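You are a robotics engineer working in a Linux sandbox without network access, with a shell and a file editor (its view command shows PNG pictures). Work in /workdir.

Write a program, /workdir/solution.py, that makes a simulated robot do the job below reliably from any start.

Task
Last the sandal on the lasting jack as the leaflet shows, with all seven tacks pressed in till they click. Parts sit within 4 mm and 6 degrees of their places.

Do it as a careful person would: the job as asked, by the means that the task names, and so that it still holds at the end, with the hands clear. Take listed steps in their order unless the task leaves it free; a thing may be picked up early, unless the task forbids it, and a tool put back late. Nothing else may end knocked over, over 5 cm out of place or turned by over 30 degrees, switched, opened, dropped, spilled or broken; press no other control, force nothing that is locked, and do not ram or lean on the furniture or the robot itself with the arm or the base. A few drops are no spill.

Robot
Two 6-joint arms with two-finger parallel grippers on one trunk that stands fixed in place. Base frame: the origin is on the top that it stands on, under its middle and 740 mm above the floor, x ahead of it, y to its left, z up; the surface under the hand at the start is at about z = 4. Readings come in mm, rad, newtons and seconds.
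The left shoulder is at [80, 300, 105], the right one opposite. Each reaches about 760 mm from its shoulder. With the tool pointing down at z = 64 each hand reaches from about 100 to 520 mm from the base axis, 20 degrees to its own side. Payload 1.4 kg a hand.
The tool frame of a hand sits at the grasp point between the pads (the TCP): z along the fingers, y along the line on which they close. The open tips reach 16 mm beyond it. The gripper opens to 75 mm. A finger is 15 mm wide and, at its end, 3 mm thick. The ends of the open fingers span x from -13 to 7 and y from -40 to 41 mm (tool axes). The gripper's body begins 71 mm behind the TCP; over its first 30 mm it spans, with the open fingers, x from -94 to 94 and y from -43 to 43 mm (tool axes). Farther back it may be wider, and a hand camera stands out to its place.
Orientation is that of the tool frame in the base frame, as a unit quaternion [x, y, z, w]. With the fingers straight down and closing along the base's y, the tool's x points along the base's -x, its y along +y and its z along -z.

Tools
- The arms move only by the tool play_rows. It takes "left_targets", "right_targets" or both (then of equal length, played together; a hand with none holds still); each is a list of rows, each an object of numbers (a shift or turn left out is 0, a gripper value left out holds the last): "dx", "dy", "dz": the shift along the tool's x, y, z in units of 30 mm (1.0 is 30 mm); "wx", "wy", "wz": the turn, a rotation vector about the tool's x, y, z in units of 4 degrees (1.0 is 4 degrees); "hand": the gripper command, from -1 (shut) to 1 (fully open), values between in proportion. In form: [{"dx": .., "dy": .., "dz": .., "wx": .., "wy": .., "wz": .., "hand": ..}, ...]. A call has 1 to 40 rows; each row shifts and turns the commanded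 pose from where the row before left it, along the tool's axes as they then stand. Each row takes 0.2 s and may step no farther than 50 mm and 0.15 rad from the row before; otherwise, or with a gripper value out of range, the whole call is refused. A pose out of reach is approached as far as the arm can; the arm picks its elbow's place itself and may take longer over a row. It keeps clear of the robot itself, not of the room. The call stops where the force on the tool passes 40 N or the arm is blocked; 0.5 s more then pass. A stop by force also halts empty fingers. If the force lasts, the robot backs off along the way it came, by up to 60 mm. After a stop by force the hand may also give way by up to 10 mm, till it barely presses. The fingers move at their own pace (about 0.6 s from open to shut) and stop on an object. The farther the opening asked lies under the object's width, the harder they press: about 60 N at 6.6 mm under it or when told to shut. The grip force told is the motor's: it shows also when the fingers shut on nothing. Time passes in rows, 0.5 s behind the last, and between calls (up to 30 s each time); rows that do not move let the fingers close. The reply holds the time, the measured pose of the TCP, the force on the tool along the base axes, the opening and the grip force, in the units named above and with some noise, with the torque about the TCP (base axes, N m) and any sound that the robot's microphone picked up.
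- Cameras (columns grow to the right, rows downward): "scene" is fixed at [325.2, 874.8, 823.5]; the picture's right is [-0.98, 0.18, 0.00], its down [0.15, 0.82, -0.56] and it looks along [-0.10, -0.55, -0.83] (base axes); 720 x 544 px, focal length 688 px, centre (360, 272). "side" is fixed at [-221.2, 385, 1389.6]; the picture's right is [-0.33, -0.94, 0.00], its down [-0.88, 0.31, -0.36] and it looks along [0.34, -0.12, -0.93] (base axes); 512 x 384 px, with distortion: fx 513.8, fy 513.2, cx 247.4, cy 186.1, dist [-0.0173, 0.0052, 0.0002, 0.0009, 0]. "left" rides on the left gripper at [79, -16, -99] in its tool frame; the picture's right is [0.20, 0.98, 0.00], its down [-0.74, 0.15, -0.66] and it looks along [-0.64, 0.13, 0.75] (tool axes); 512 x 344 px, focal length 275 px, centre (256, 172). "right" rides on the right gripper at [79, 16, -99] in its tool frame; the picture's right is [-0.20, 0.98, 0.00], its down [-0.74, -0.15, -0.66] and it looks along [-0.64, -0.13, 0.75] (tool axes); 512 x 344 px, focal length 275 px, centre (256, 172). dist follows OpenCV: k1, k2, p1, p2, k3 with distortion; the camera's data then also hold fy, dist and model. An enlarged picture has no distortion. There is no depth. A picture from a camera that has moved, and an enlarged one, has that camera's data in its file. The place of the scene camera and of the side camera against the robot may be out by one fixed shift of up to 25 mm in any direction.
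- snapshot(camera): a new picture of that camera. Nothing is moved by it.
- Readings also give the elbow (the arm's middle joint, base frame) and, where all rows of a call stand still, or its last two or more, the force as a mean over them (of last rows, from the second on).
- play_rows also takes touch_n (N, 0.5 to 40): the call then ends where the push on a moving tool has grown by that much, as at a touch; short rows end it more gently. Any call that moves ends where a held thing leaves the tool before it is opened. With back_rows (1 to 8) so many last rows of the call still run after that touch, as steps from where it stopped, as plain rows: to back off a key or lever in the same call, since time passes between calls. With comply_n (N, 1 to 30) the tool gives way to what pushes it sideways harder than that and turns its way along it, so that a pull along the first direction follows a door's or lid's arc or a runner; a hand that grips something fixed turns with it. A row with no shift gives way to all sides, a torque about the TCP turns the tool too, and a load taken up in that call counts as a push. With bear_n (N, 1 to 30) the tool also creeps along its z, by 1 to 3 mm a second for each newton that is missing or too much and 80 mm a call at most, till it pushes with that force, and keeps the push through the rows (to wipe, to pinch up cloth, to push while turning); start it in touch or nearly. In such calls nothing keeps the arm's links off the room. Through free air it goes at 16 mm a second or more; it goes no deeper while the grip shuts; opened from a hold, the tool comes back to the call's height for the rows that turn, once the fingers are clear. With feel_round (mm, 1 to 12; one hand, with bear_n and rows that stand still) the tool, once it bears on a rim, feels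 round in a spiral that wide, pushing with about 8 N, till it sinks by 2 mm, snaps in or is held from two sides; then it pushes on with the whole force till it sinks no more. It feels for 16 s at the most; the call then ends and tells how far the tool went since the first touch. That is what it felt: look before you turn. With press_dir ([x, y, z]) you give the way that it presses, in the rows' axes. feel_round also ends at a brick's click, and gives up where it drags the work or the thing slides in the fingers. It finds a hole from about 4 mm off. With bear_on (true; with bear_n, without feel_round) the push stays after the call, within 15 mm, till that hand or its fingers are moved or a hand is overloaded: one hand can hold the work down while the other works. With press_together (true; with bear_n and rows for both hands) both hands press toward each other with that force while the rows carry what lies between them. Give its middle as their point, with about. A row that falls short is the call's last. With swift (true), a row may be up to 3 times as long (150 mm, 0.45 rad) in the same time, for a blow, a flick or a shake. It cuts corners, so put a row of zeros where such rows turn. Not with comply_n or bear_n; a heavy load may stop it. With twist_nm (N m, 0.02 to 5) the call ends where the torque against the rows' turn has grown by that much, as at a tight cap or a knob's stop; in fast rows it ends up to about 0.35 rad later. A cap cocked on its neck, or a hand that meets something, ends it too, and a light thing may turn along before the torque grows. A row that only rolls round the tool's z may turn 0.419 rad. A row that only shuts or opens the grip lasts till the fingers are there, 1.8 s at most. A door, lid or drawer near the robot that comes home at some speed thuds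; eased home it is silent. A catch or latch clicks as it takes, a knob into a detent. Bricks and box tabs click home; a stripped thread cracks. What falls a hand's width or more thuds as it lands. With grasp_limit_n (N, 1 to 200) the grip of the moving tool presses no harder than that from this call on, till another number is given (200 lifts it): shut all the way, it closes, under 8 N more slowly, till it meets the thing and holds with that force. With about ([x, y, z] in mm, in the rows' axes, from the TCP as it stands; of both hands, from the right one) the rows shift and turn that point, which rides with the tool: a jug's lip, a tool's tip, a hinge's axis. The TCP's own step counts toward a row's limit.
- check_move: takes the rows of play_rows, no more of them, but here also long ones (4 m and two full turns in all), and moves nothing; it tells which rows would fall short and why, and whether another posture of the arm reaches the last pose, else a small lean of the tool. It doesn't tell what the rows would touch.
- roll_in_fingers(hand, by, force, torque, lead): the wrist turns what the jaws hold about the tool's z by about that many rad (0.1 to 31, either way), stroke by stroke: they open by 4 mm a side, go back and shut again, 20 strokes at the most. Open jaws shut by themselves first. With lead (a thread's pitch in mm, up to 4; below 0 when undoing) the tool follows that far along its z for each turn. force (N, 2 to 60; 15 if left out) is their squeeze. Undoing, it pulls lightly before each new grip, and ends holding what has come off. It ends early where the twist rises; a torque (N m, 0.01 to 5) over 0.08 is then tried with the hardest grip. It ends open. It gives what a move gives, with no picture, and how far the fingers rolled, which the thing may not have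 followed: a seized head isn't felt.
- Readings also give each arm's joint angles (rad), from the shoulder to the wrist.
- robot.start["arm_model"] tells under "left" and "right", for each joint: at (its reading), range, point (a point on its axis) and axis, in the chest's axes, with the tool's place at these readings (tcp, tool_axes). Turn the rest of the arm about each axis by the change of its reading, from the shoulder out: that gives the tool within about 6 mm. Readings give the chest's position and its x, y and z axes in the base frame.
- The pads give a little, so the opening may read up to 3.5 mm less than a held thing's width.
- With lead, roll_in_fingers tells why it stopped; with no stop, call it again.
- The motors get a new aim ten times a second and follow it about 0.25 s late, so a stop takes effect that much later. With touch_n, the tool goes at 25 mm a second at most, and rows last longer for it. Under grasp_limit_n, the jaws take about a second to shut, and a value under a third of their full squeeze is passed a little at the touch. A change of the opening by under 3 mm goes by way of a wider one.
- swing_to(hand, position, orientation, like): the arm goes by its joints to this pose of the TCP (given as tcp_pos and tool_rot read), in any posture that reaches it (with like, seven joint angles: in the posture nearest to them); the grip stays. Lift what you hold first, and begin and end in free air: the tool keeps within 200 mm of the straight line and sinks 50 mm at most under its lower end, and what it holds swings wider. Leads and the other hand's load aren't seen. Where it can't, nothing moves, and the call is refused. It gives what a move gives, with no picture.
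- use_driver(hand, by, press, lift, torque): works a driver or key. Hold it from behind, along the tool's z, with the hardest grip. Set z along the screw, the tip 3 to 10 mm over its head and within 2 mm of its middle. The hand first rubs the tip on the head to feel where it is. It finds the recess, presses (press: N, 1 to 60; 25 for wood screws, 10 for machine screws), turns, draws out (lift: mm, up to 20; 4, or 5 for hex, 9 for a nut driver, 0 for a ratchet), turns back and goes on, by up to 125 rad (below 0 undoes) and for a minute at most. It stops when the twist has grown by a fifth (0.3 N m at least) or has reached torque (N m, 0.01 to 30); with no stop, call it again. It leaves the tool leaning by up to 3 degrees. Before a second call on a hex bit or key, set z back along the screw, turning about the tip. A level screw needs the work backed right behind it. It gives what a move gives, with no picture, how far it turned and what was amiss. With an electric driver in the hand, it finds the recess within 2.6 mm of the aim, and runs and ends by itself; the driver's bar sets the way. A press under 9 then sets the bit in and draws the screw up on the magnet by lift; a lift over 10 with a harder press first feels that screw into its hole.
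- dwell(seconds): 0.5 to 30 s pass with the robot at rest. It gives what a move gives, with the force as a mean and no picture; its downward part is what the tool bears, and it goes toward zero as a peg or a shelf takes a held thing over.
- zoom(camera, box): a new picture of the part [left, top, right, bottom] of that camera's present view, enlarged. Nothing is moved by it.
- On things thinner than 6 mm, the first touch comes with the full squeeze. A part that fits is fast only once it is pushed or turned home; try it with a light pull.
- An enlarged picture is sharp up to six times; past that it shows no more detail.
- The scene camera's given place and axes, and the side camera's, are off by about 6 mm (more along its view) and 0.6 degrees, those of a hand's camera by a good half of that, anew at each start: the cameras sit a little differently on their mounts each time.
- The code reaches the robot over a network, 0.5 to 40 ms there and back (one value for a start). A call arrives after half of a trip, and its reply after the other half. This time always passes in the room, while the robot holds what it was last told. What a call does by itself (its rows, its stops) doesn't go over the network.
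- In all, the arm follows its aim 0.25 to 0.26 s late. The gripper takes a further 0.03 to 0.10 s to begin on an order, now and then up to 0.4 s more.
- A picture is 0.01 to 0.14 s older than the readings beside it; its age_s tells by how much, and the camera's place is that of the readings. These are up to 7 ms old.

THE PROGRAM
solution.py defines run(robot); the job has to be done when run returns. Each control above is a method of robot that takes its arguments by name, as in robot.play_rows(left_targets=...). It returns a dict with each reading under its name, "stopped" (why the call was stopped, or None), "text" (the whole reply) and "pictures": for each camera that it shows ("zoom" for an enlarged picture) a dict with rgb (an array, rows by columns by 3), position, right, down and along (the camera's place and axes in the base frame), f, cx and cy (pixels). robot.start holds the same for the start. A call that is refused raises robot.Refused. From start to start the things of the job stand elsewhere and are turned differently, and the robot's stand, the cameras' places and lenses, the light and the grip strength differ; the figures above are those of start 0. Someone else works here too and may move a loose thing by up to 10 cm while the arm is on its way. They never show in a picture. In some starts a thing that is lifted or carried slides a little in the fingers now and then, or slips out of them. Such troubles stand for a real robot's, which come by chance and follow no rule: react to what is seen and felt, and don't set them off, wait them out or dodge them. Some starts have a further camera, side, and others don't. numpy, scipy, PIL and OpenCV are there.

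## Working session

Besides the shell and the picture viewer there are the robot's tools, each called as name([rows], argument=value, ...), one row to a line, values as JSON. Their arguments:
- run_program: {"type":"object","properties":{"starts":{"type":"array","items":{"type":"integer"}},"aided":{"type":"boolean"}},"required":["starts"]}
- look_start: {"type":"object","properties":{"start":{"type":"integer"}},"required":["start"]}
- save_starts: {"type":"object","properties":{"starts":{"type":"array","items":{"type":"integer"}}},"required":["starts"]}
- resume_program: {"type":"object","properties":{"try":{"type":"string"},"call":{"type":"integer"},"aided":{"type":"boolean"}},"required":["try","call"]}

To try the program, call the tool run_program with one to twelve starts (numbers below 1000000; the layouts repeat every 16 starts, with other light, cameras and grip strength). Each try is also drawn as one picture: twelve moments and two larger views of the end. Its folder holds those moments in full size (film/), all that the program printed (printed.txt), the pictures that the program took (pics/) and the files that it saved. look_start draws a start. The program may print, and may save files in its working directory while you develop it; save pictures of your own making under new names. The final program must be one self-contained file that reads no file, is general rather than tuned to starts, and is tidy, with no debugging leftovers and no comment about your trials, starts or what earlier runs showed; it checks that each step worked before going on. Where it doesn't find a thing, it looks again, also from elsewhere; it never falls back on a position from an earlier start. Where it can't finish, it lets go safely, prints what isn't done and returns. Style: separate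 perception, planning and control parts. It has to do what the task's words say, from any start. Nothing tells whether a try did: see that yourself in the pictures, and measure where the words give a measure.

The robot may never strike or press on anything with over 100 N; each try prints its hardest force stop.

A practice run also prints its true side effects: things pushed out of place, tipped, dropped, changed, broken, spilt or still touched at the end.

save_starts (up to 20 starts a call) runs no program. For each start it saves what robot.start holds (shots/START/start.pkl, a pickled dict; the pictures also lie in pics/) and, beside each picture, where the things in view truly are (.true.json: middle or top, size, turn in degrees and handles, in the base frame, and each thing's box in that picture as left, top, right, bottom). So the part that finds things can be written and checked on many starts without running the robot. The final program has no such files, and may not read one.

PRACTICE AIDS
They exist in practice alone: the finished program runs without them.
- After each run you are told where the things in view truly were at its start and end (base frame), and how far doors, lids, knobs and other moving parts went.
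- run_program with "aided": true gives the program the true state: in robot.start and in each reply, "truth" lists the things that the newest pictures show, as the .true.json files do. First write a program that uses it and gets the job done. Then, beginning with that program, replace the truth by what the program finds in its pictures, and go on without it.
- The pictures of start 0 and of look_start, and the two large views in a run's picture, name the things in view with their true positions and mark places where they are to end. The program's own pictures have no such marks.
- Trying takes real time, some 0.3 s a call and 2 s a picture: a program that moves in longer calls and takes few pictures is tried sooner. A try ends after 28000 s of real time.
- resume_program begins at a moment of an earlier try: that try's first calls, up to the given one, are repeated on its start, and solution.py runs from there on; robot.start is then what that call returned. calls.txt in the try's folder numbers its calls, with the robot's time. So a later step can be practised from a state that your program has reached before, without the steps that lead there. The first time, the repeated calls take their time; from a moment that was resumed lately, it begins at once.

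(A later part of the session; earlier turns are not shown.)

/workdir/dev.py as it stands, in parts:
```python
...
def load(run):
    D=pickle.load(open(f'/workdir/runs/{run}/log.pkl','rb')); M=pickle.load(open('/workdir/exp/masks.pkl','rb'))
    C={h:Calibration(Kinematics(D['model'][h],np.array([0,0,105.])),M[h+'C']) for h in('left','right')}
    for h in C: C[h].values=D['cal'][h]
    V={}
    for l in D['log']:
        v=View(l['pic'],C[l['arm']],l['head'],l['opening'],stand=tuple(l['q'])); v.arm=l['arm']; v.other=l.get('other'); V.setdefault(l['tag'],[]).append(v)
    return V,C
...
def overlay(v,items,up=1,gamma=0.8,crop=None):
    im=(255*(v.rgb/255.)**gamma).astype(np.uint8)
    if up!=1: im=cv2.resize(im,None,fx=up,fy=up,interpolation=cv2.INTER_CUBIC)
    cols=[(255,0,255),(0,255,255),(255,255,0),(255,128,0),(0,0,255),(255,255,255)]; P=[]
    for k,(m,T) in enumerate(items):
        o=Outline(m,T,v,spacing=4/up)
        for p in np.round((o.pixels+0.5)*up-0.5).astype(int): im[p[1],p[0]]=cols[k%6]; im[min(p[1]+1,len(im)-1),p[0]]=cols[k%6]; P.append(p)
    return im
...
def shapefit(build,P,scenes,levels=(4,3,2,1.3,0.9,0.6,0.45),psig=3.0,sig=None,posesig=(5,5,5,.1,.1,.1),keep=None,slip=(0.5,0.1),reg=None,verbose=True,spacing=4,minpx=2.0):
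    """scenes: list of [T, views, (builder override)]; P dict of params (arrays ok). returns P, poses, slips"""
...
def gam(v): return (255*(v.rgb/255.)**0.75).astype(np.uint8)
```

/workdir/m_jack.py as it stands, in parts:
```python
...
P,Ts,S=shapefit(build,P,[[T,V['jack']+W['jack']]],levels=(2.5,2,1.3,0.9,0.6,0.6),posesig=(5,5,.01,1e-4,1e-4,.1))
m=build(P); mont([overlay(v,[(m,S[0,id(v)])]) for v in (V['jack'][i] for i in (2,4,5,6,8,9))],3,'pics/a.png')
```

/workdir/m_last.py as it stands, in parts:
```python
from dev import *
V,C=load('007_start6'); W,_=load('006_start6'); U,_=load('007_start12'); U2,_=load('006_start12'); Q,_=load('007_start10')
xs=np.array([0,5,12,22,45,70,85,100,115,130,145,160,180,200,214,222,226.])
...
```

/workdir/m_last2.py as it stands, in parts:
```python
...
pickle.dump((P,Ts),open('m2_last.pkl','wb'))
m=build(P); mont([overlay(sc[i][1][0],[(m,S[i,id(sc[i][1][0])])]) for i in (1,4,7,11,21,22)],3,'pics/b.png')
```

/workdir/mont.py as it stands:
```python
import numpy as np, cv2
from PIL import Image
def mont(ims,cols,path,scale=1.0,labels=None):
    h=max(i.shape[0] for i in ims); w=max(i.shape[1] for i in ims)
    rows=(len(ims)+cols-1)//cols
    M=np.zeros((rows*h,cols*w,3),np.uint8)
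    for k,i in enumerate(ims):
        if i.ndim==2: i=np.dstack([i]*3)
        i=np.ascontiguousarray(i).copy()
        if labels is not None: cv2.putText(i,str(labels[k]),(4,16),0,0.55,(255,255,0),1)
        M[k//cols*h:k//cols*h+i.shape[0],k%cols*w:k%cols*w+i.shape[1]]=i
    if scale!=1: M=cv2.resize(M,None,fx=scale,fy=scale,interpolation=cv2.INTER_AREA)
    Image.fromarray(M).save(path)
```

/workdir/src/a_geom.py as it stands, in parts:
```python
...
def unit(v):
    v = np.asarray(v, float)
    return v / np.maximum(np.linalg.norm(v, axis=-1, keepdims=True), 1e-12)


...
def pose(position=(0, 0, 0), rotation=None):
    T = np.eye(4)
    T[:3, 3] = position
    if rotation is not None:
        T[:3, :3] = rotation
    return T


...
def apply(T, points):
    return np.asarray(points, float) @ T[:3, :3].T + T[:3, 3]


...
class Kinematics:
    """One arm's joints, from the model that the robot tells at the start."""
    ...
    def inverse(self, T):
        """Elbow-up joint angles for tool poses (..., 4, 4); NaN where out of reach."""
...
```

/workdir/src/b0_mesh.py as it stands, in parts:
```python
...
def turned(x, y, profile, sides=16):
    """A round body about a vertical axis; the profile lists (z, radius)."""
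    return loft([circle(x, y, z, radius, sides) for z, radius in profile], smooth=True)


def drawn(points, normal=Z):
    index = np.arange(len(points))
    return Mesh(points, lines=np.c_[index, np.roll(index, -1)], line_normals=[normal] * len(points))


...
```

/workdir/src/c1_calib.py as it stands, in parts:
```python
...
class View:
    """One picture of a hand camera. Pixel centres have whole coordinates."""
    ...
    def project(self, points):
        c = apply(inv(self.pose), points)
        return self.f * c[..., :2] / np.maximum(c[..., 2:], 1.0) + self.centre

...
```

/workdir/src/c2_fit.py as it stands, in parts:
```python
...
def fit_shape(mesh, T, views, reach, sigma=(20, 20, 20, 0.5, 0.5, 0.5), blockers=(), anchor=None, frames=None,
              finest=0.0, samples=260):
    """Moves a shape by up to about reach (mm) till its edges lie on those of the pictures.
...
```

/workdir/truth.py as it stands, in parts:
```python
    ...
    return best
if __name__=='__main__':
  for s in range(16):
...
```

```bash
cd /workdir && python - <<'E'
from dev import *
np.set_printoptions(precision=1)
D=pickle.load(open('runs/009_start6/log.pkl','rb')); k=Kinematics(D['model']['left'],np.array([0,0,105.]))
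for i,r in enumerate(D['R']):
    print('%-7s %5.1f'%(r['tag'],r['t']),'pos',r['T'][:3,3],'err',r['T'][:3,3]-r['cmd'][:3,3],'dq',np.round((r['q']-k.inverse(r['cmd']))*1000).astype(int),'f',r['f'] if i>100 or i<6 else '')
for r in D['R']:
    if r['tag'] in('touch6','bear10'): print(r['text'])
E
```

```text
fast      5.3 pos [293.7  55.7 217.8] err [ 3.7 -4.3 -2.2] dq [ -2  14  -3 -17  -7  -1] f [ 2.8 -2.2  3.4]
wait      6.0 pos [294.   55.8 217.6] err [ 4.  -4.2 -2.4] dq [ -4  16  -3 -17  -7  -1] f [ 1.1 -0.8  0.3]
wait      6.7 pos [294.   55.8 217.6] err [ 4.  -4.2 -2.4] dq [ -4  14  -3 -17  -7  -1] f [-0.5 -1.2  1.2]
wait      7.4 pos [294.   55.8 217.6] err [ 4.  -4.2 -2.4] dq [ -4  14  -3 -17  -7  -1] f [ 0.6 -0.4  0.4]
wait      8.2 pos [294.   55.8 217.6] err [ 4.  -4.2 -2.4] dq [ -4  14  -3 -17  -7  -1] f [ 0.8 -0.4  0.5]
dwell    18.7 pos [293.8  56.  217.4] err [ 3.8 -4.  -2.6] dq [ -4  14  -1 -17  -7  -1] f [-0.2 -1.1  0.4]
step0    19.4 pos [293.9  57.1 217.8] err [ 2.9 -2.9 -2.2] dq [ -3   9   2 -14  -6   0] f 
step0    20.1 pos [293.8  56.9 217.7] err [ 1.8 -3.1 -2.3] dq [  0   6   4 -14  -5   4] f 
step0    20.8 pos [294.1  57.2 217.7] err [ 1.1 -2.8 -2.3] dq [  0   4   7 -14  -3   4] f 
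step0    21.6 pos [293.6  58.1 217.7] err [-0.4 -1.9 -2.3] dq [ 3  1  8 -9 -2  6] f 
step0    22.3 pos [294.1  58.  218.2] err [-0.9 -2.  -1.8] dq [ 3 -2  9 -9 -3  6] f 
step0    23.0 pos [294.8  58.9 218.5] err [-1.2 -1.1 -1.5] dq [ 4 -4 10 -9 -2  5] f 
step0    23.7 pos [296.1  59.9 219.6] err [-0.9 -0.1 -0.4] dq [ 1 -7 10 -9 -1  3] f 
step0    24.4 pos [295.7  59.6 219.7] err [-0.3 -0.4 -0.3] dq [ 1 -4  8 -9 -2  1] f 
step0    25.1 pos [295.2  59.5 219.8] err [ 0.2 -0.5 -0.2] dq [-2 -2  3 -5 -3 -1] f 
step0    25.9 pos [294.7  59.  219.8] err [ 0.7 -1.  -0.2] dq [-1  1  1 -5 -4 -1] f 
step0    26.6 pos [294.5  59.  219.6] err [ 1.5 -1.  -0.4] dq [-4  4 -2 -5 -5 -3] f 
step0    27.3 pos [294.   59.  219.5] err [ 2.  -1.  -0.5] dq [-4  4 -3 -5 -5 -5] f 
step0    28.0 pos [293.7  59.3 218.9] err [ 2.7 -0.7 -1.1] dq [-7  7 -3 -5 -8 -7] f 
step0    28.8 pos [291.8  58.9 219.7] err [ 1.8 -1.1 -0.3] dq [-5  5 -3 -3 -7 -6] f 
step0    29.5 pos [291.3  58.5 219.6] err [ 2.3 -1.5 -0.4] dq [-7  7 -5 -3 -8 -7] f 
step0    30.2 pos [291.3  58.5 219.5] err [ 3.3 -1.5 -0.5] dq [ -9  10  -8  -4 -10  -9] f 
step0    30.9 pos [290.   59.  219.3] err [ 3.  -1.  -0.7] dq [-10   7  -4  -4 -11  -9] f 
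step0    31.6 pos [290.1  59.1 219.2] err [ 2.8 -0.9 -0.8] dq [ -9   8  -3  -4 -10  -9] f 
step0    32.4 pos [290.1  59.2 219. ] err [ 2.5 -0.8 -1. ] dq [ -8   6  -2  -4 -10  -8] f 
step0    33.1 pos [290.1  59.2 219. ] err [ 2.2 -0.8 -1. ] dq [ -7   5  -1  -4 -10  -7] f 
step0    33.8 pos [290.1  59.2 219. ] err [ 1.9 -0.8 -1. ] dq [-7  4  0 -4 -9 -7] f 
step0    34.5 pos [290.   59.2 219. ] err [ 1.5 -0.8 -1. ] dq [-6  3  1 -4 -9 -6] f 
step0    35.2 pos [290.4  59.4 218.9] err [ 1.6 -0.6 -1.1] dq [-7  5  1 -3 -9 -3] f 
step0    36.0 pos [290.2  59.3 219. ] err [ 1.1 -0.7 -1. ] dq [-4  4  2 -3 -8 -3] f 
step0    36.7 pos [290.   59.1 219.1] err [ 0.6 -0.9 -0.9] dq [-4  1  3 -3 -8 -2] f 
step2    37.4 pos [289.9  59.1 220.3] err [ 0.5 -0.9 -0.7] dq [-2  2  3 -7 -8 -2] f 
step2    38.1 pos [289.4  59.3 221.4] err [ 0.  -0.7 -0.6] dq [-2  0  4 -5 -8 -2] f 
step2    38.8 pos [290.   59.6 223.1] err [ 0.6 -0.4  0.1] dq [-4 -1  2 -4 -8 -2] f 
step2    39.5 pos [290.1  59.8 223.1] err [ 0.7 -0.2 -0.9] dq [-4 -2  8 -8 -8 -2] f 
step2    40.3 pos [289.8  59.5 224.2] err [ 0.4 -0.5 -0.8] dq [-4 -3  8 -9 -8 -2] f 
step2    41.0 pos [288.9  59.2 225. ] err [-0.5 -0.8 -1. ] dq [ 0 -4  9 -9 -6 -2] f 
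step2    41.7 pos [289.3  59.  226. ] err [-0.1 -1.  -1. ] dq [ -2  -5  11 -12  -8  -2] f 
step2    42.4 pos [288.8  58.5 226. ] err [-0.6 -1.5  0. ] dq [ 0 -4  5 -7 -6  0] f 
step2    43.1 pos [288.9  58.6 225.7] err [-0.5 -1.4  0.7] dq [ 0 -3  1 -3 -6  0] f 
step2    43.9 pos [288.7  59.6 223.8] err [-0.7 -0.4 -0.2] dq [ 0 -1  1  1 -6  0] f 
step2    44.6 pos [288.3  58.5 223.7] err [-1.1 -1.5  0.7] dq [ 1  0 -3  1 -4  1] f 
step2    45.3 pos [288.8  59.1 222.5] err [-0.6 -0.9  0.5] dq [ 0  1 -3  2 -6  0] f 
step2    46.0 pos [288.6  59.5 219.7] err [-0.8 -0.5 -1.3] dq [ 0  3  0  0 -6  1] f 
step2    46.8 pos [288.8  59.1 219.6] err [-0.6 -0.9 -0.4] dq [ 0  4 -4  4 -6  1] f 
step2    47.5 pos [288.   58.8 217.6] err [-1.4 -1.2 -1.4] dq [ 1  4 -3  4 -4  1] f 
step2    48.2 pos [289.3  59.1 217.1] err [-0.1 -0.9 -0.9] dq [ 0  6 -4  3 -6  0] f 
step2    48.9 pos [288.7  59.  216.1] err [-0.7 -1.  -0.9] dq [ 0  7 -4  5 -6  1] f 
step2    49.6 pos [288.7  59.  216.1] err [-0.7 -1.  -1.2] dq [ 0  6 -3  4 -6  1] f 
step2    50.4 pos [288.7  59.  216.1] err [-0.7 -1.  -1.5] dq [ 0  6 -1  3 -6  1] f 
step2    51.1 pos [288.7  59.  216.1] err [-0.7 -1.  -1.8] dq [ 0  6  1  1 -6  1] f 
step2    51.8 pos [288.6  58.9 216.1] err [-0.8 -1.1 -2.1] dq [ 0  5  2  0 -6  1] f 
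step2    52.5 pos [288.6  58.9 216.1] err [-0.8 -1.1 -2.4] dq [ 0  5  4 -1 -6  1] f 
step2    53.2 pos [288.5  58.5 216.6] err [-0.9 -1.5 -2.2] dq [ 1  5  3 -2 -4  1] f 
step2    54.0 pos [289.1  59.1 216.9] err [-0.3 -0.9 -2.2] dq [ 0  4  5 -4 -6  0] f 
step2    54.7 pos [289.2  59.6 217. ] err [-0.2 -0.4 -2.4] dq [-2  2  7 -3 -6  0] f 
ease     56.6 pos [290.1  57.3 209.9] err [-0.7  0.9 -0.8] dq [-2  4 -4 10  0  5] f 
wait     57.3 pos [290.1  57.3 209.9] err [-0.7  0.9 -0.8] dq [-2  4 -4 10  0  5] f 
ease     59.2 pos [284.6  82.9 220.3] err [ 0.3 -2.9  0.8] dq [ 5  5 -5 -1 -2  2] f 
wait     60.0 pos [284.6  82.8 220.2] err [ 0.3 -3.   0.7] dq [ 5  5 -5 -1 -2  2] f 
ease     61.9 pos [303.8  43.5 253.9] err [1.2 0.7 0.4] dq [-1 -2  2 -5  2 -8] f 
wait     62.6 pos [304.   43.6 254.3] err [1.4 0.8 0.8] dq [-3 -2  0 -3  0 -8] f 
ease     64.5 pos [296.2  75.3 217.9] err [-0.4 -0.2 -0.7] dq [4 1 0 2 9 7] f 
wait     65.2 pos [296.2  75.4 217.9] err [-0.4 -0.1 -0.7] dq [4 1 0 2 9 7] f 
ease     67.2 pos [280.6  72.9 222.6] err [ 1.8 -0.3 -0.4] dq [-7  2  1 -5 -8 -8] f 
ease     69.1 pos [295.6  49.4 230.2] err [-0.7  0.1  0.6] dq [ 5 -6  5 -4  9  2] f 
ease     71.0 pos [298.3  49.6 213.5] err [-0.5  1.1 -1.1] dq [ 0  2 -2  8  4 -1] f 
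ease     72.9 pos [288.1  78.9 206.8] err [ 0.8 -0.4  0.2] dq [-5  0  0 -6 -6 -3] f 
ease     74.8 pos [288.1  87.8 200.5] err [-1.1 -0.9 -1.5] dq [  1   8  -3   6 -10  -6] f 
ease     76.8 pos [306.4  52.9 222.1] err [-1.9  2.8 -1.9] dq [ 0 -9 13  2  3 -5] f 
ease     78.7 pos [291.1  34.4 202.1] err [ 0.4 -0.   1.5] dq [-4 -3 -3  1 -6 -4] f 
ease     80.6 pos [293.   85.9 199.1] err [ 0.3  0.6 -0.9] dq [-4  2  0  4  0 -1] f 
ease     82.5 pos [284.   53.9 189.3] err [0.3 0.8 0.5] dq [-1 -1 -1  3 -1 -3] f 
ease     84.4 pos [312.   80.8 217.4] err [0.2 0.1 0.2] dq [ 1 -4  5 -6  3 -2] f 
ease3    86.2 pos [313.4  54.1 223.3] err [1.9 2.2 1.4] dq [-4  1 -6  6  7  2] f 
wait     86.9 pos [313.4  54.1 223.3] err [1.9 2.2 1.4] dq [-4  1 -6  6  7  2] f 
ease3    88.6 pos [309.5  76.8 227.3] err [ 2.4  0.5 -0.5] dq [ -9   7  -5   0  -8 -10] f 
wait     89.3 pos [309.5  76.8 227.4] err [ 2.4  0.5 -0.4] dq [ -9   7  -5   0  -8 -10] f 
ease3    91.0 pos [277.6  62.7 234.6] err [ 2.3  0.4 -1.7] dq [-9  0  8 -9 -7 -9] f 
wait     91.8 pos [277.6  62.7 234.6] err [ 2.3  0.4 -1.7] dq [-9  0  8 -9 -7 -9] f 
ease3    93.5 pos [284.8  44.1 210.1] err [0.1 1.6 0.3] dq [-5  0 -1  6 -3 -3] f 
wait     94.2 pos [284.8  44.1 210.1] err [0.1 1.6 0.3] dq [-5  0 -1  6 -3 -3] f 
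ease3    95.9 pos [310.9  46.8 245.5] err [-0.9  0.4  1.2] dq [  1 -10   9  -6   2   3] f 
ease3    97.6 pos [283.1  51.8 195.3] err [ 0.1  0.9 -1. ] dq [ 0  3 -1  4  4  3] f 
ease3    99.3 pos [291.6  75.9 212.5] err [-0.5  0.1 -0.7] dq [-3 -2  2  0 -9 -8] f 
ease3   101.1 pos [303.2  54.9 238.7] err [0.3 2.3 0.7] dq [-5 -8  6 -1 -3 -2] f 
ease3   102.8 pos [300.6  78.8 217.7] err [-0.   1.4  0.2] dq [ -3 -10  11  -7   1  -2] f 
ease3   104.5 pos [326.   51.1 234.6] err [-0.6  1.7  1.5] dq [ -3 -10   6  -1  -3  -4] f 
ease3   106.2 pos [274.6  69.6 241.6] err [ 1.3  0.5 -0.8] dq [-6  7 -5  3 -3 -3] f 
ease3   108.0 pos [288.3  62.2 233.5] err [-0.8 -0.5  0.3] dq [  3  -8   8  -7  -1 -13] f 
ease3   109.7 pos [280.5  67.9 232.7] err [ 0.6  0.  -0.5] dq [-3 -3  7 -7 -7 -4] f 
ease3   111.4 pos [301.2  44.4 202. ] err [-0.7  1.3  1.8] dq [ 3 -8  2  3  8  0] f 
plain   112.7 pos [291.3  79.  193.8] err [ 1.2 -0.3 -0.1] dq [-3 -1  3 -8 -2 -4] f 
wait    113.4 pos [291.3  79.  193.9] err [ 1.2 -0.3  0. ] dq [-3 -1  3 -8  0 -3] f 
plain   114.8 pos [274.2  75.1 233.5] err [-0.8  3.3 -1.2] dq [ -2 -10  12   1   4  -3] f 
wait    115.6 pos [273.8  74.6 233.3] err [-1.2  2.8 -1.4] dq [  1 -10  12   1   6  -3] f 
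plain   117.0 pos [282.5  46.7 214.9] err [-1.5  2.9  1.4] dq [ -1 -17  13  -4   1  -1] f 
wait    117.7 pos [282.2  46.4 214.8] err [-1.8  2.6  1.3] dq [ -1 -17  13  -4   1  -1] f 
plain   119.0 pos [309.7  69.  218.8] err [-1.3  0.5 -0.2] dq [ 5  3 -4  8  6 -1] f 
wait    119.8 pos [309.9  69.1 218.8] err [-1.1  0.6 -0.2] dq [ 3  3 -4  8  8 -1] f 
plain   121.1 pos [278.9  71.2 214.6] err [ 0.9  0.2 -1. ] dq [  0  -5   9 -11   5   2] f 
plain   122.4 pos [296.   67.  232.9] err [-1.1  1.7  0.7] dq [-5 -8  6  1 -5  6] f [ 0.7 -1.5  1.1]
plain   123.7 pos [279.3  61.7 214.2] err [0.9 0.2 2.3] dq [-3 -5 -1 -3 -3 -9] f [ 1.8 -1.1  1.7]
plain   125.0 pos [309.4  90.4 228.8] err [ 0.3  0.5 -0.5] dq [  2  -7  11 -11   8   5] f [-1.4  0.7 -0.9]
plain   126.3 pos [280.4  61.5 231.6] err [0.8 3.  0.2] dq [ -7  -3   2   5   1 -15] f [1.2 0.6 0.9]
plain   127.7 pos [300.3  65.  232.3] err [-0.2  1.2  1. ] dq [-4 -9  8 -5 -1  6] f [-0.9  0.8 -1. ]
plain   129.0 pos [279.3  50.9 232.8] err [-0.7  2.2  0.2] dq [ -2 -15  18  -9   2  -2] f [-0.8  0.3 -1.4]
plain   130.3 pos [279.6  47.8 251.5] err [-0.2  2.6 -0.9] dq [-4 -6  8  2  0 -5] f [ 0.9 -3.4  3.7]
plain   131.6 pos [280.5  64.2 198.6] err [ 1.6  0.4 -0.6] dq [ -4  -5   9 -12  -2  -7] f [-0.2 -2.6  1.4]
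plain   132.9 pos [317.8  86.7 222.9] err [-1.1  1.4 -4.2] dq [-1 -4 18 -4  1 -2] f [-1.  -0.4 -0.5]
pre     136.4 pos [328.9 301.   61.3] err [-1.1  1.   1.3] dq [  2 -13   9  -4   7  -3] f [-3.5  0.5 -0.1]
touch3  138.4 pos [330.  301.5  45.2] err [ 0.   1.5 40.2] dq [  0 -64 -93 151   7  -2] f [-0.2  0.2 -0.3]
after   139.3 pos [330.1 301.5  45.1] err [ 0.1  1.5 40.1] dq [  0 -64 -93 151   7  -2] f [-0.6 -1.4 -0.3]
up5     140.5 pos [330.3 301.2  49. ] err [ 0.3  1.2 44. ] dq [   0  -65 -107  170    7   -2] f [ 0.7  0.2 -0.3]
up15    141.6 pos [330.3 300.7  62.2] err [ 0.3  0.7 57.2] dq [   2  -78 -145  220    7    0] f [-0.7 -0.6 -1.6]
back    142.3 pos [330.6 299.7  62. ] err [ 0.6 -0.3  2. ] dq [ 2 -3 -5  6  0  0] f [0.8 0.4 0.3]
touch6  146.8 pos [329.2 300.8  15.7] err [-0.8  0.8 10.7] dq [ -3 -20 -23  44   0  -3] f [-0.3 -0.3  0.2]
after   147.8 pos [329.3 300.6  15.7] err [-0.7  0.6 10.7] dq [ -2 -20 -23  42   0  -2] f [-0.2 -0.3  0.5]
up5     148.9 pos [330.3 300.9  18.5] err [ 0.3  0.9 13.5] dq [ -3 -20 -33  56   0  -2] f [-0.4 -0.4 -1.1]
up15    150.0 pos [330.5 301.1  32.1] err [ 0.5  1.1 27.1] dq [ -3 -37 -70 110   0  -3] f [-0.1  0.1 -0.4]
back    150.9 pos [328.5 299.9  59.4] err [-1.5 -0.1 -0.6] dq [ 0  1  4  3  0 -2] f [-1.4  0.8 -3. ]
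touch12 155.2 pos [330.8 299.6  14.8] err [ 0.8 -0.4  9.8] dq [  0 -22 -18  30  -2  -2] f [-2.2  0.2  6.2]
after   156.2 pos [331.  300.2  14.9] err [1.  0.2 9.9] dq [ -2 -22 -18  30  -2  -3] f [0.2 0.1 7. ]
up5     157.3 pos [330.8 300.6  15.3] err [ 0.8  0.6 10.3] dq [ -3 -22 -18  32  -2  -3] f [ 0.3 -0.6  2.8]
up15    158.4 pos [329.9 300.4  25.2] err [-0.1  0.4 20.2] dq [ -3 -32 -46  79  -2  -3] f [ 0.5 -0.5 -0.1]
back    159.5 pos [330.4 300.6  58.9] err [ 0.4  0.6 -1.1] dq [-3  3  2 -2 -2 -3] f [-0.5  0.2 -0.9]
near    160.8 pos [330.1 299.5  33. ] err [ 0.1 -0.5  3. ] dq [  2 -15   2   1  -2   2] f [1.3 0.9 0. ]
bear3   163.0 pos [329.9 300.4  14.9] err [ -0.1   0.4 -15.1] dq [ -3  13  47 -70  -2   0] f [-3.   0.5  2.9]
after   163.9 pos [329.6 299.5  15.3] err [ -0.4  -0.5 -14.7] dq [  0  11  47 -69  -2   2] f [-0.6  1.2  2. ]
up8     165.0 pos [328.2 299.4  17.1] err [ -1.8  -0.6 -12.9] dq [  0  11  42 -53  -2   2] f [-0.5  0.1 -1.1]
bear10  167.1 pos [331.3 299.8  14.6] err [  1.3  -0.2 -15.4] dq [  0  15  46 -76  -2   2] f [ 2.6  0.3 10.3]
after   168.0 pos [331.2 299.8  14.6] err [  1.2  -0.2 -15.4] dq [  0  15  46 -74  -2   2] f [1.6 0.4 8.8]
up8     169.2 pos [331.2 299.2  15.1] err [  1.2  -0.8 -14.9] dq [  2  13  46 -72  -2   2] f [2.  0.  3.3]
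bear20  171.3 pos [331.3 299.1  13.6] err [  1.3  -0.9 -16.4] dq [  2  11  53 -83  -2   2] f [ 0.8  0.3 19.4]
after   172.2 pos [331.3 299.2  13.6] err [  1.3  -0.8 -16.4] dq [  2  11  53 -83  -2   2] f [ 2.7  0.1 18.3]
up8     173.3 pos [331.3 299.4  14.2] err [  1.3  -0.6 -15.8] dq [  2  10  53 -81  -2   2] f [ 0.9  1.1 12. ]
time: 146.8
left_tcp_pos: [329.2, 300.8, 15.7]
left_tool_rot: [0.0, 1.0, 0.0, -0.001]
left_ft_force: [-0.3, -0.3, 0.2]
left_wrist_torque: [0.01, 0.01, -0.01]
left_opening: 0.2
left_gripper_force: 44.8
left_joint angles: [-0.003, 0.246, 0.0, 1.993, 0.904, 1.571, -0.003]
left_elbow: [143.7, 297.3, 358.7]
right_tcp_pos: [408.1, -488.8, 223.4]
right_tool_rot: [0.235, 0.92, -0.079, 0.303]
right_ft_force: [0.4, -0.1, 0.3]
right_wrist_torque: [0.02, 0.0, 0.01]
right_opening: 75.2
right_gripper_force: 0.0
right_joint angles: [-0.494, 0.106, 0.0, 1.401, 0.998, 1.578, 0.002]
right_elbow: [102.7, -324.0, 366.7]
left joints allow a turn about the tool's z of: [2.094, -2.094]
chest position: [0.0, -0.1, 104.9]
chest axes: [[1.0, 0.0, 0.0], [0.0, 1.0, 0.0], [0.0, 0.0, 1.0]]
stopped in row 19 (left hand): the force on the tool changed by as much as was asked; the commanded pose now lies on the row's line, as far along as the tool got
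time: 167.1
left_tcp_pos: [331.3, 299.8, 14.6]
left_tool_rot: [-0.001, 1.0, -0.001, 0.007]
left_ft_force: [2.6, 0.3, 10.3]
left_mean force: [0.65, 0.23, 7.83]
left_wrist_torque: [0.0, -0.03, 0.03]
left_opening: 0.2
left_gripper_force: 44.9
left_joint angles: [0.0, 0.241, 0.0, 2.004, 0.881, 1.569, 0.002]
left_elbow: [142.9, 297.5, 362.1]
right_tcp_pos: [408.1, -488.8, 223.4]
right_tool_rot: [0.235, 0.92, -0.079, 0.303]
right_ft_force: [0.5, 0.5, 0.3]
right_mean force: [-0.05, 0.17, -0.07]
right_wrist_torque: [-0.02, 0.02, 0.04]
right_opening: 75.2
right_gripper_force: 0.0
right_joint angles: [-0.494, 0.106, 0.0, 1.401, 0.998, 1.578, 0.002]
right_elbow: [102.7, -324.0, 366.7]
left joints allow a turn about the tool's z of: [2.094, -2.094]
chest position: [0.0, -0.1, 104.9]
chest axes: [[1.0, 0.0, 0.0001], [0.0, 1.0, 0.0001], [-0.0001, -0.0001, 1.0]]
```

```bash
cd /workdir
python - <<'E'
from dev import *
Q,_=load('007_start10')
vs=Q['v']+Q['v2']
def mosaic(vs,z,xr,yr,sc):
    xs=np.arange(xr[0],xr[1],1/sc); ys=np.arange(yr[1],yr[0],-1/sc)
    G=np.stack(list(np.meshgrid(xs,ys))+[np.full((len(ys),len(xs)),z)],-1); best=np.zeros(G.shape[:2]); out=np.zeros(G.shape,np.uint8)
    M=pickle.load(open('exp/masks.pkl','rb'))
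    for v in vs:
        p=v.project(G).astype(np.float32); ok=cv2.remap(M[v.arm].astype(np.uint8),p,None,cv2.INTER_NEAREST)>0
        ok&=apply(inv(v.pose),G)[...,2]>30
        w=ok*unit(v.pose[:3,3]-G)[...,2]; im=cv2.remap(gam(v),p,None,cv2.INTER_LINEAR); out[w>best]=im[w>best]; best=np.maximum(best,w)
    for x in range(int(np.ceil(xr[0]/50))*50,xr[1],50):
        u=int((x-xr[0])*sc); out[::4,u]=255; cv2.putText(out,str(x),(u+1,len(ys)-3),0,0.4,(255,255,0),1)
    for y in range(int(np.ceil(yr[0]/50))*50+50,yr[1],50):
        u=int((yr[1]-y)*sc); out[u,::4]=255; cv2.putText(out,str(y),(1,u-2),0,0.4,(255,255,0),1)
    return out
im=mosaic(vs,0,(-60,760),(-560,520),1.3)
mont([im],1,'pics/a.png')
mont([gam(v) for v in Q['v']],4,'pics/b.png',scale=0.75,labels=list(range(16)))
E
```

```text
(no output)
```

View /workdir/pics/a.png

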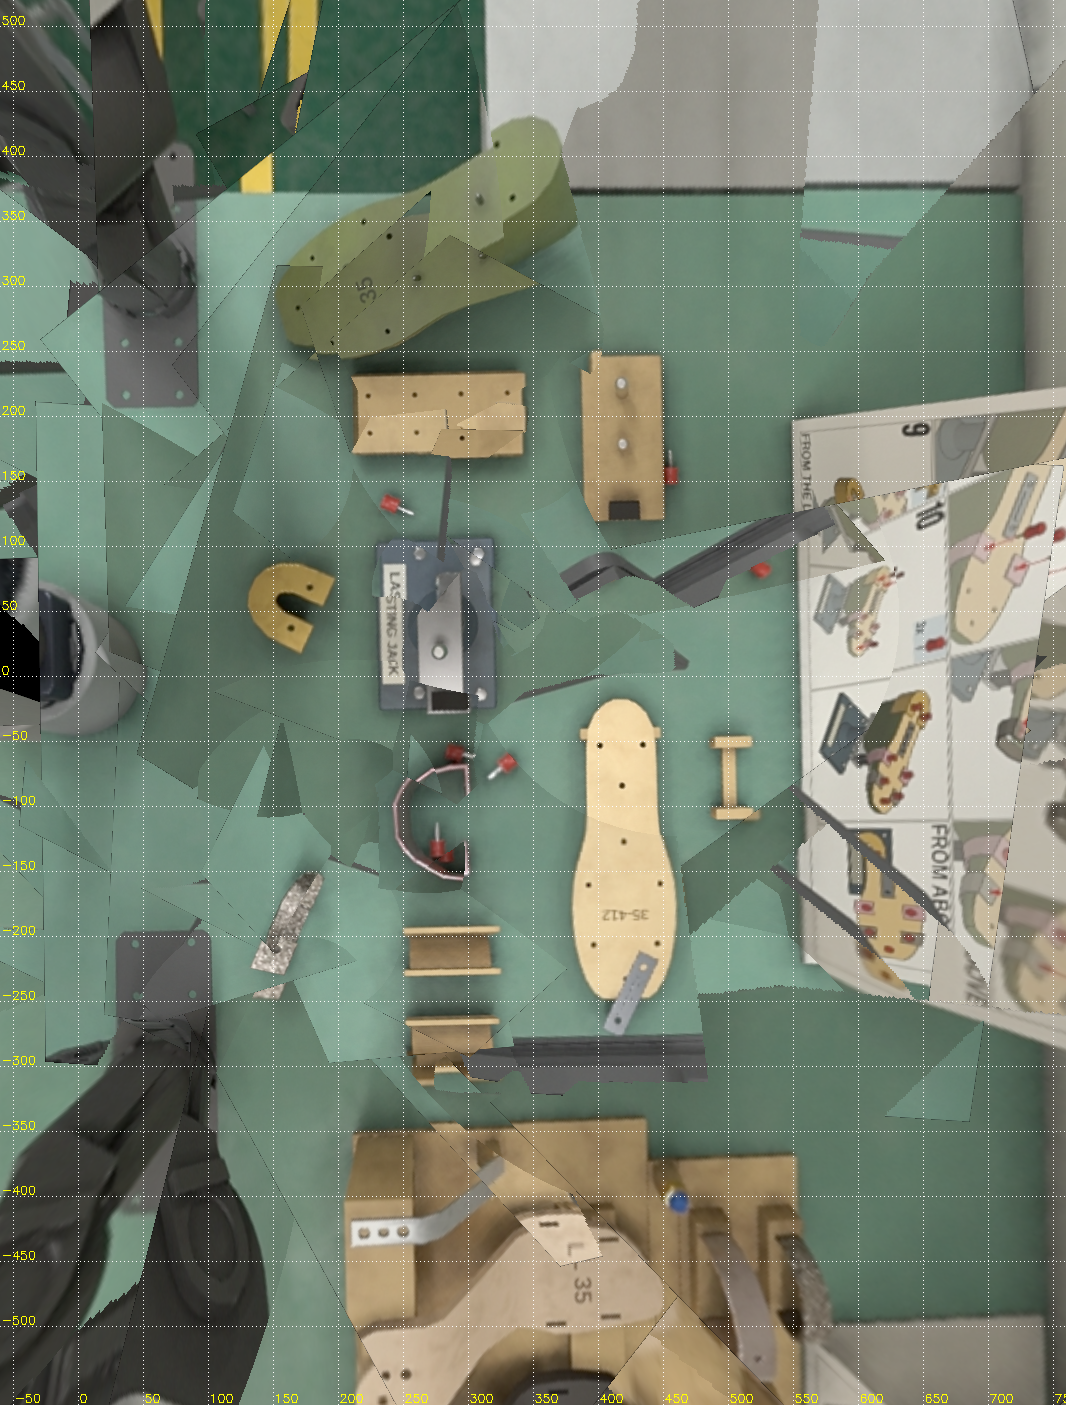

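View /workdir/pics/b.png

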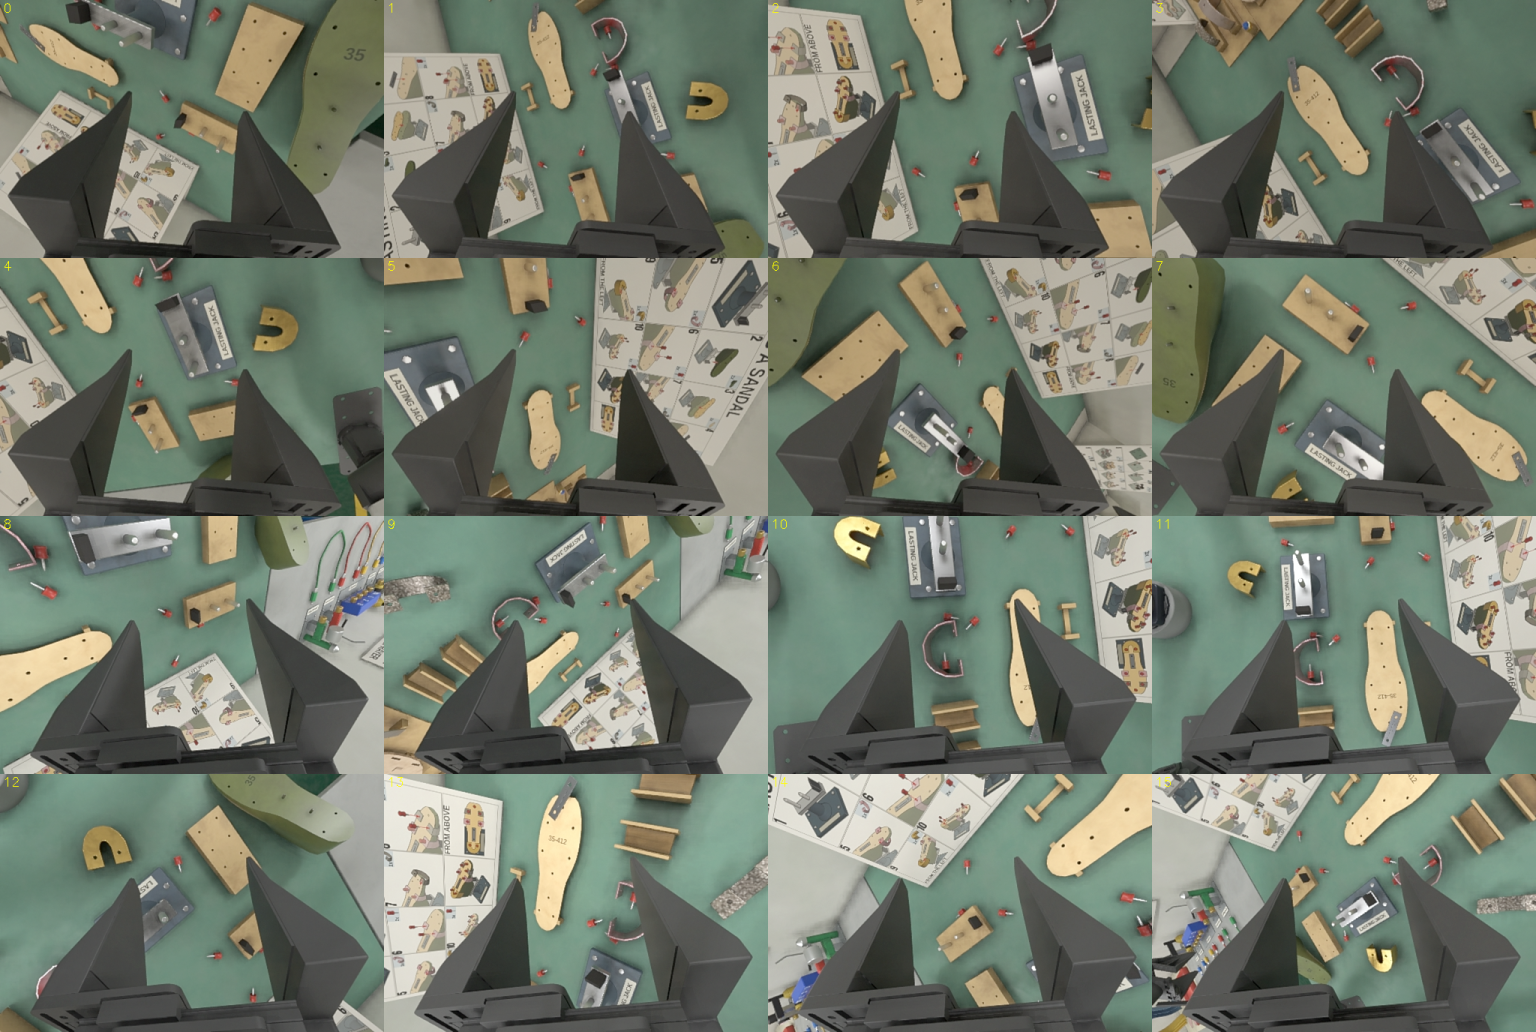

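```bash
cd /workdir && cat > m_bench.py <<'E'
from dev import *
def jack():
    m=box([-64.3,64.3],[-49.8,39.1],[0,8.2])+box([-36.3,72.2],[-13.6,13.6],[52.4,60.2])+box([60.8,71],[-10.7,10.7],[60.2,86.6])
    m=m+drawn([(x,y,8.5) for x,y in((-45,-47.7),(45.5,-47.7),(45.5,-31.1),(-45,-31.1))])
    for x,z in((-19.5,96.3),(19.5,82)): m=m+turned(x,0,[(60.2,4.6),(z-2.6,4.6),(z,3)],12)
    return m+turned(0,0,[(8.2,27),(16,17.3),(52.4,14.2)])
def build(p):
    m=box(p['sx'],p['sy'],[0,p['sz']])+box(p['kx'],p['ky'],[p['sz'],p['kz']])+box(p['tx'],p['ty'],[0,p['tz']])
    for x,z in zip(p['px'],p['pz']): m=m+turned(x,np.mean(p['ky']),[(p['sz'],4.6),(z-2.6,4.6),(z,3)],8)
    for x in p['hx']: m=m+box([x-4,x+4],p['hy'],[0,p['hz']])
    for x,z in zip(p['rx'],np.repeat(p['rz'],2)): m=m+box([x-2,x+2],p['ry'],[0,z])
    m=m+box(p['ix'],p['iy'],[0,14])
    m=m+drawn([(p['lx'][0],p['ly'][0],1),(p['lx'][1],p['ly'][0],1),(p['lx'][1],p['ly'][1],200),(p['lx'][0],p['ly'][1],200)],unit([0,-1,.5]))
    return m
if __name__=='__main__':
  Q,_=load('007_start10'); U,_=load('006_start12'); M=pickle.load(open('exp/masks.pkl','rb'))
  View.behind_hand=lambda s,p,d:~M[s.arm][p[:,1].astype(int),p[:,0].astype(int)].astype(bool)
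  sc=[]
  for S in (Q,U):
    vs=S['v']+S['v2'][::3]; f=fit_shape(jack(),pose([277,41,0],rot(Z*-89*DEG)),vs,6); print(f.support,f.pose[:3,3],Rotation.from_matrix(f.pose[:3,:3]).as_euler('xyz',degrees=True)); sc.append([f.pose,vs])
  P=dict(sx=[-200,-80],sy=[116,176],sz=14,kx=[-92,-82],ky=[135,157],kz=41,tx=[-187,-130],ty=[-60,66],tz=16,px=[-177,-138],pz=[50,36],hx=[92,148],hy=[207,237],hz=14,rx=[235,266,305,335],rz=[22,16],ry=[-32,38],ix=[82,90],iy=[108,168],lx=[-150,270],ly=[275,385])
  P,Ts,S=shapefit(lambda p:build(p)+jack(),P,sc,levels=(7,5,4,3,2,1.5),psig=8,posesig=(.5,.5,.5,.002,.002,.002))
  m=build(P); mont([overlay(sc[s][1][i],[(m,S[s,id(sc[s][1][i])])]) for s,i in ((0,3),(0,5),(0,7),(0,9),(0,13),(0,14),(0,15),(1,3),(1,9))],3,'pics/a.png')
E
python m_bench.py
```

```text
0.8350344493889438 [280.29  39.44  -1.21] [ -0.71  -0.09 -88.9 ]
0.532208966639887 [274.67  38.05  -0.97] [ -0.35  -2.07 -90.16]
support 0.75 rms 0.542 slips [1.15 1.17 0.88]
sx=[-203.82, -79.66]; sy=[114.69, 175.29]; sz=12.81; kx=[-94.3, -84.77]; ky=[134.67, 155.84]; kz=31.78; tx=[-196.01, -130.25]; ty=[-64.99, 64.3]; tz=18.16; px=[-175.25, -136.21]; pz=[48.8, 34.41]; hx=[94.76, 149.04]; hy=[205.19, 233.78]; hz=11.53; rx=[236.14, 268.37, 302.82, 330.63]; rz=[14.07, 25.8]; ry=[-33.82, 33.01]; ix=[74.63, 94.12]; iy=[109.8, 158.66]; lx=[-153.38, 266.35]; ly=[275.01, 393.99]
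pose [280.48  39.7   -0.88] [ -0.56  -0.03 -88.94]
pose [274.54  30.22  -2.9 ] [ -0.83  -0.64 -90.3 ]
```

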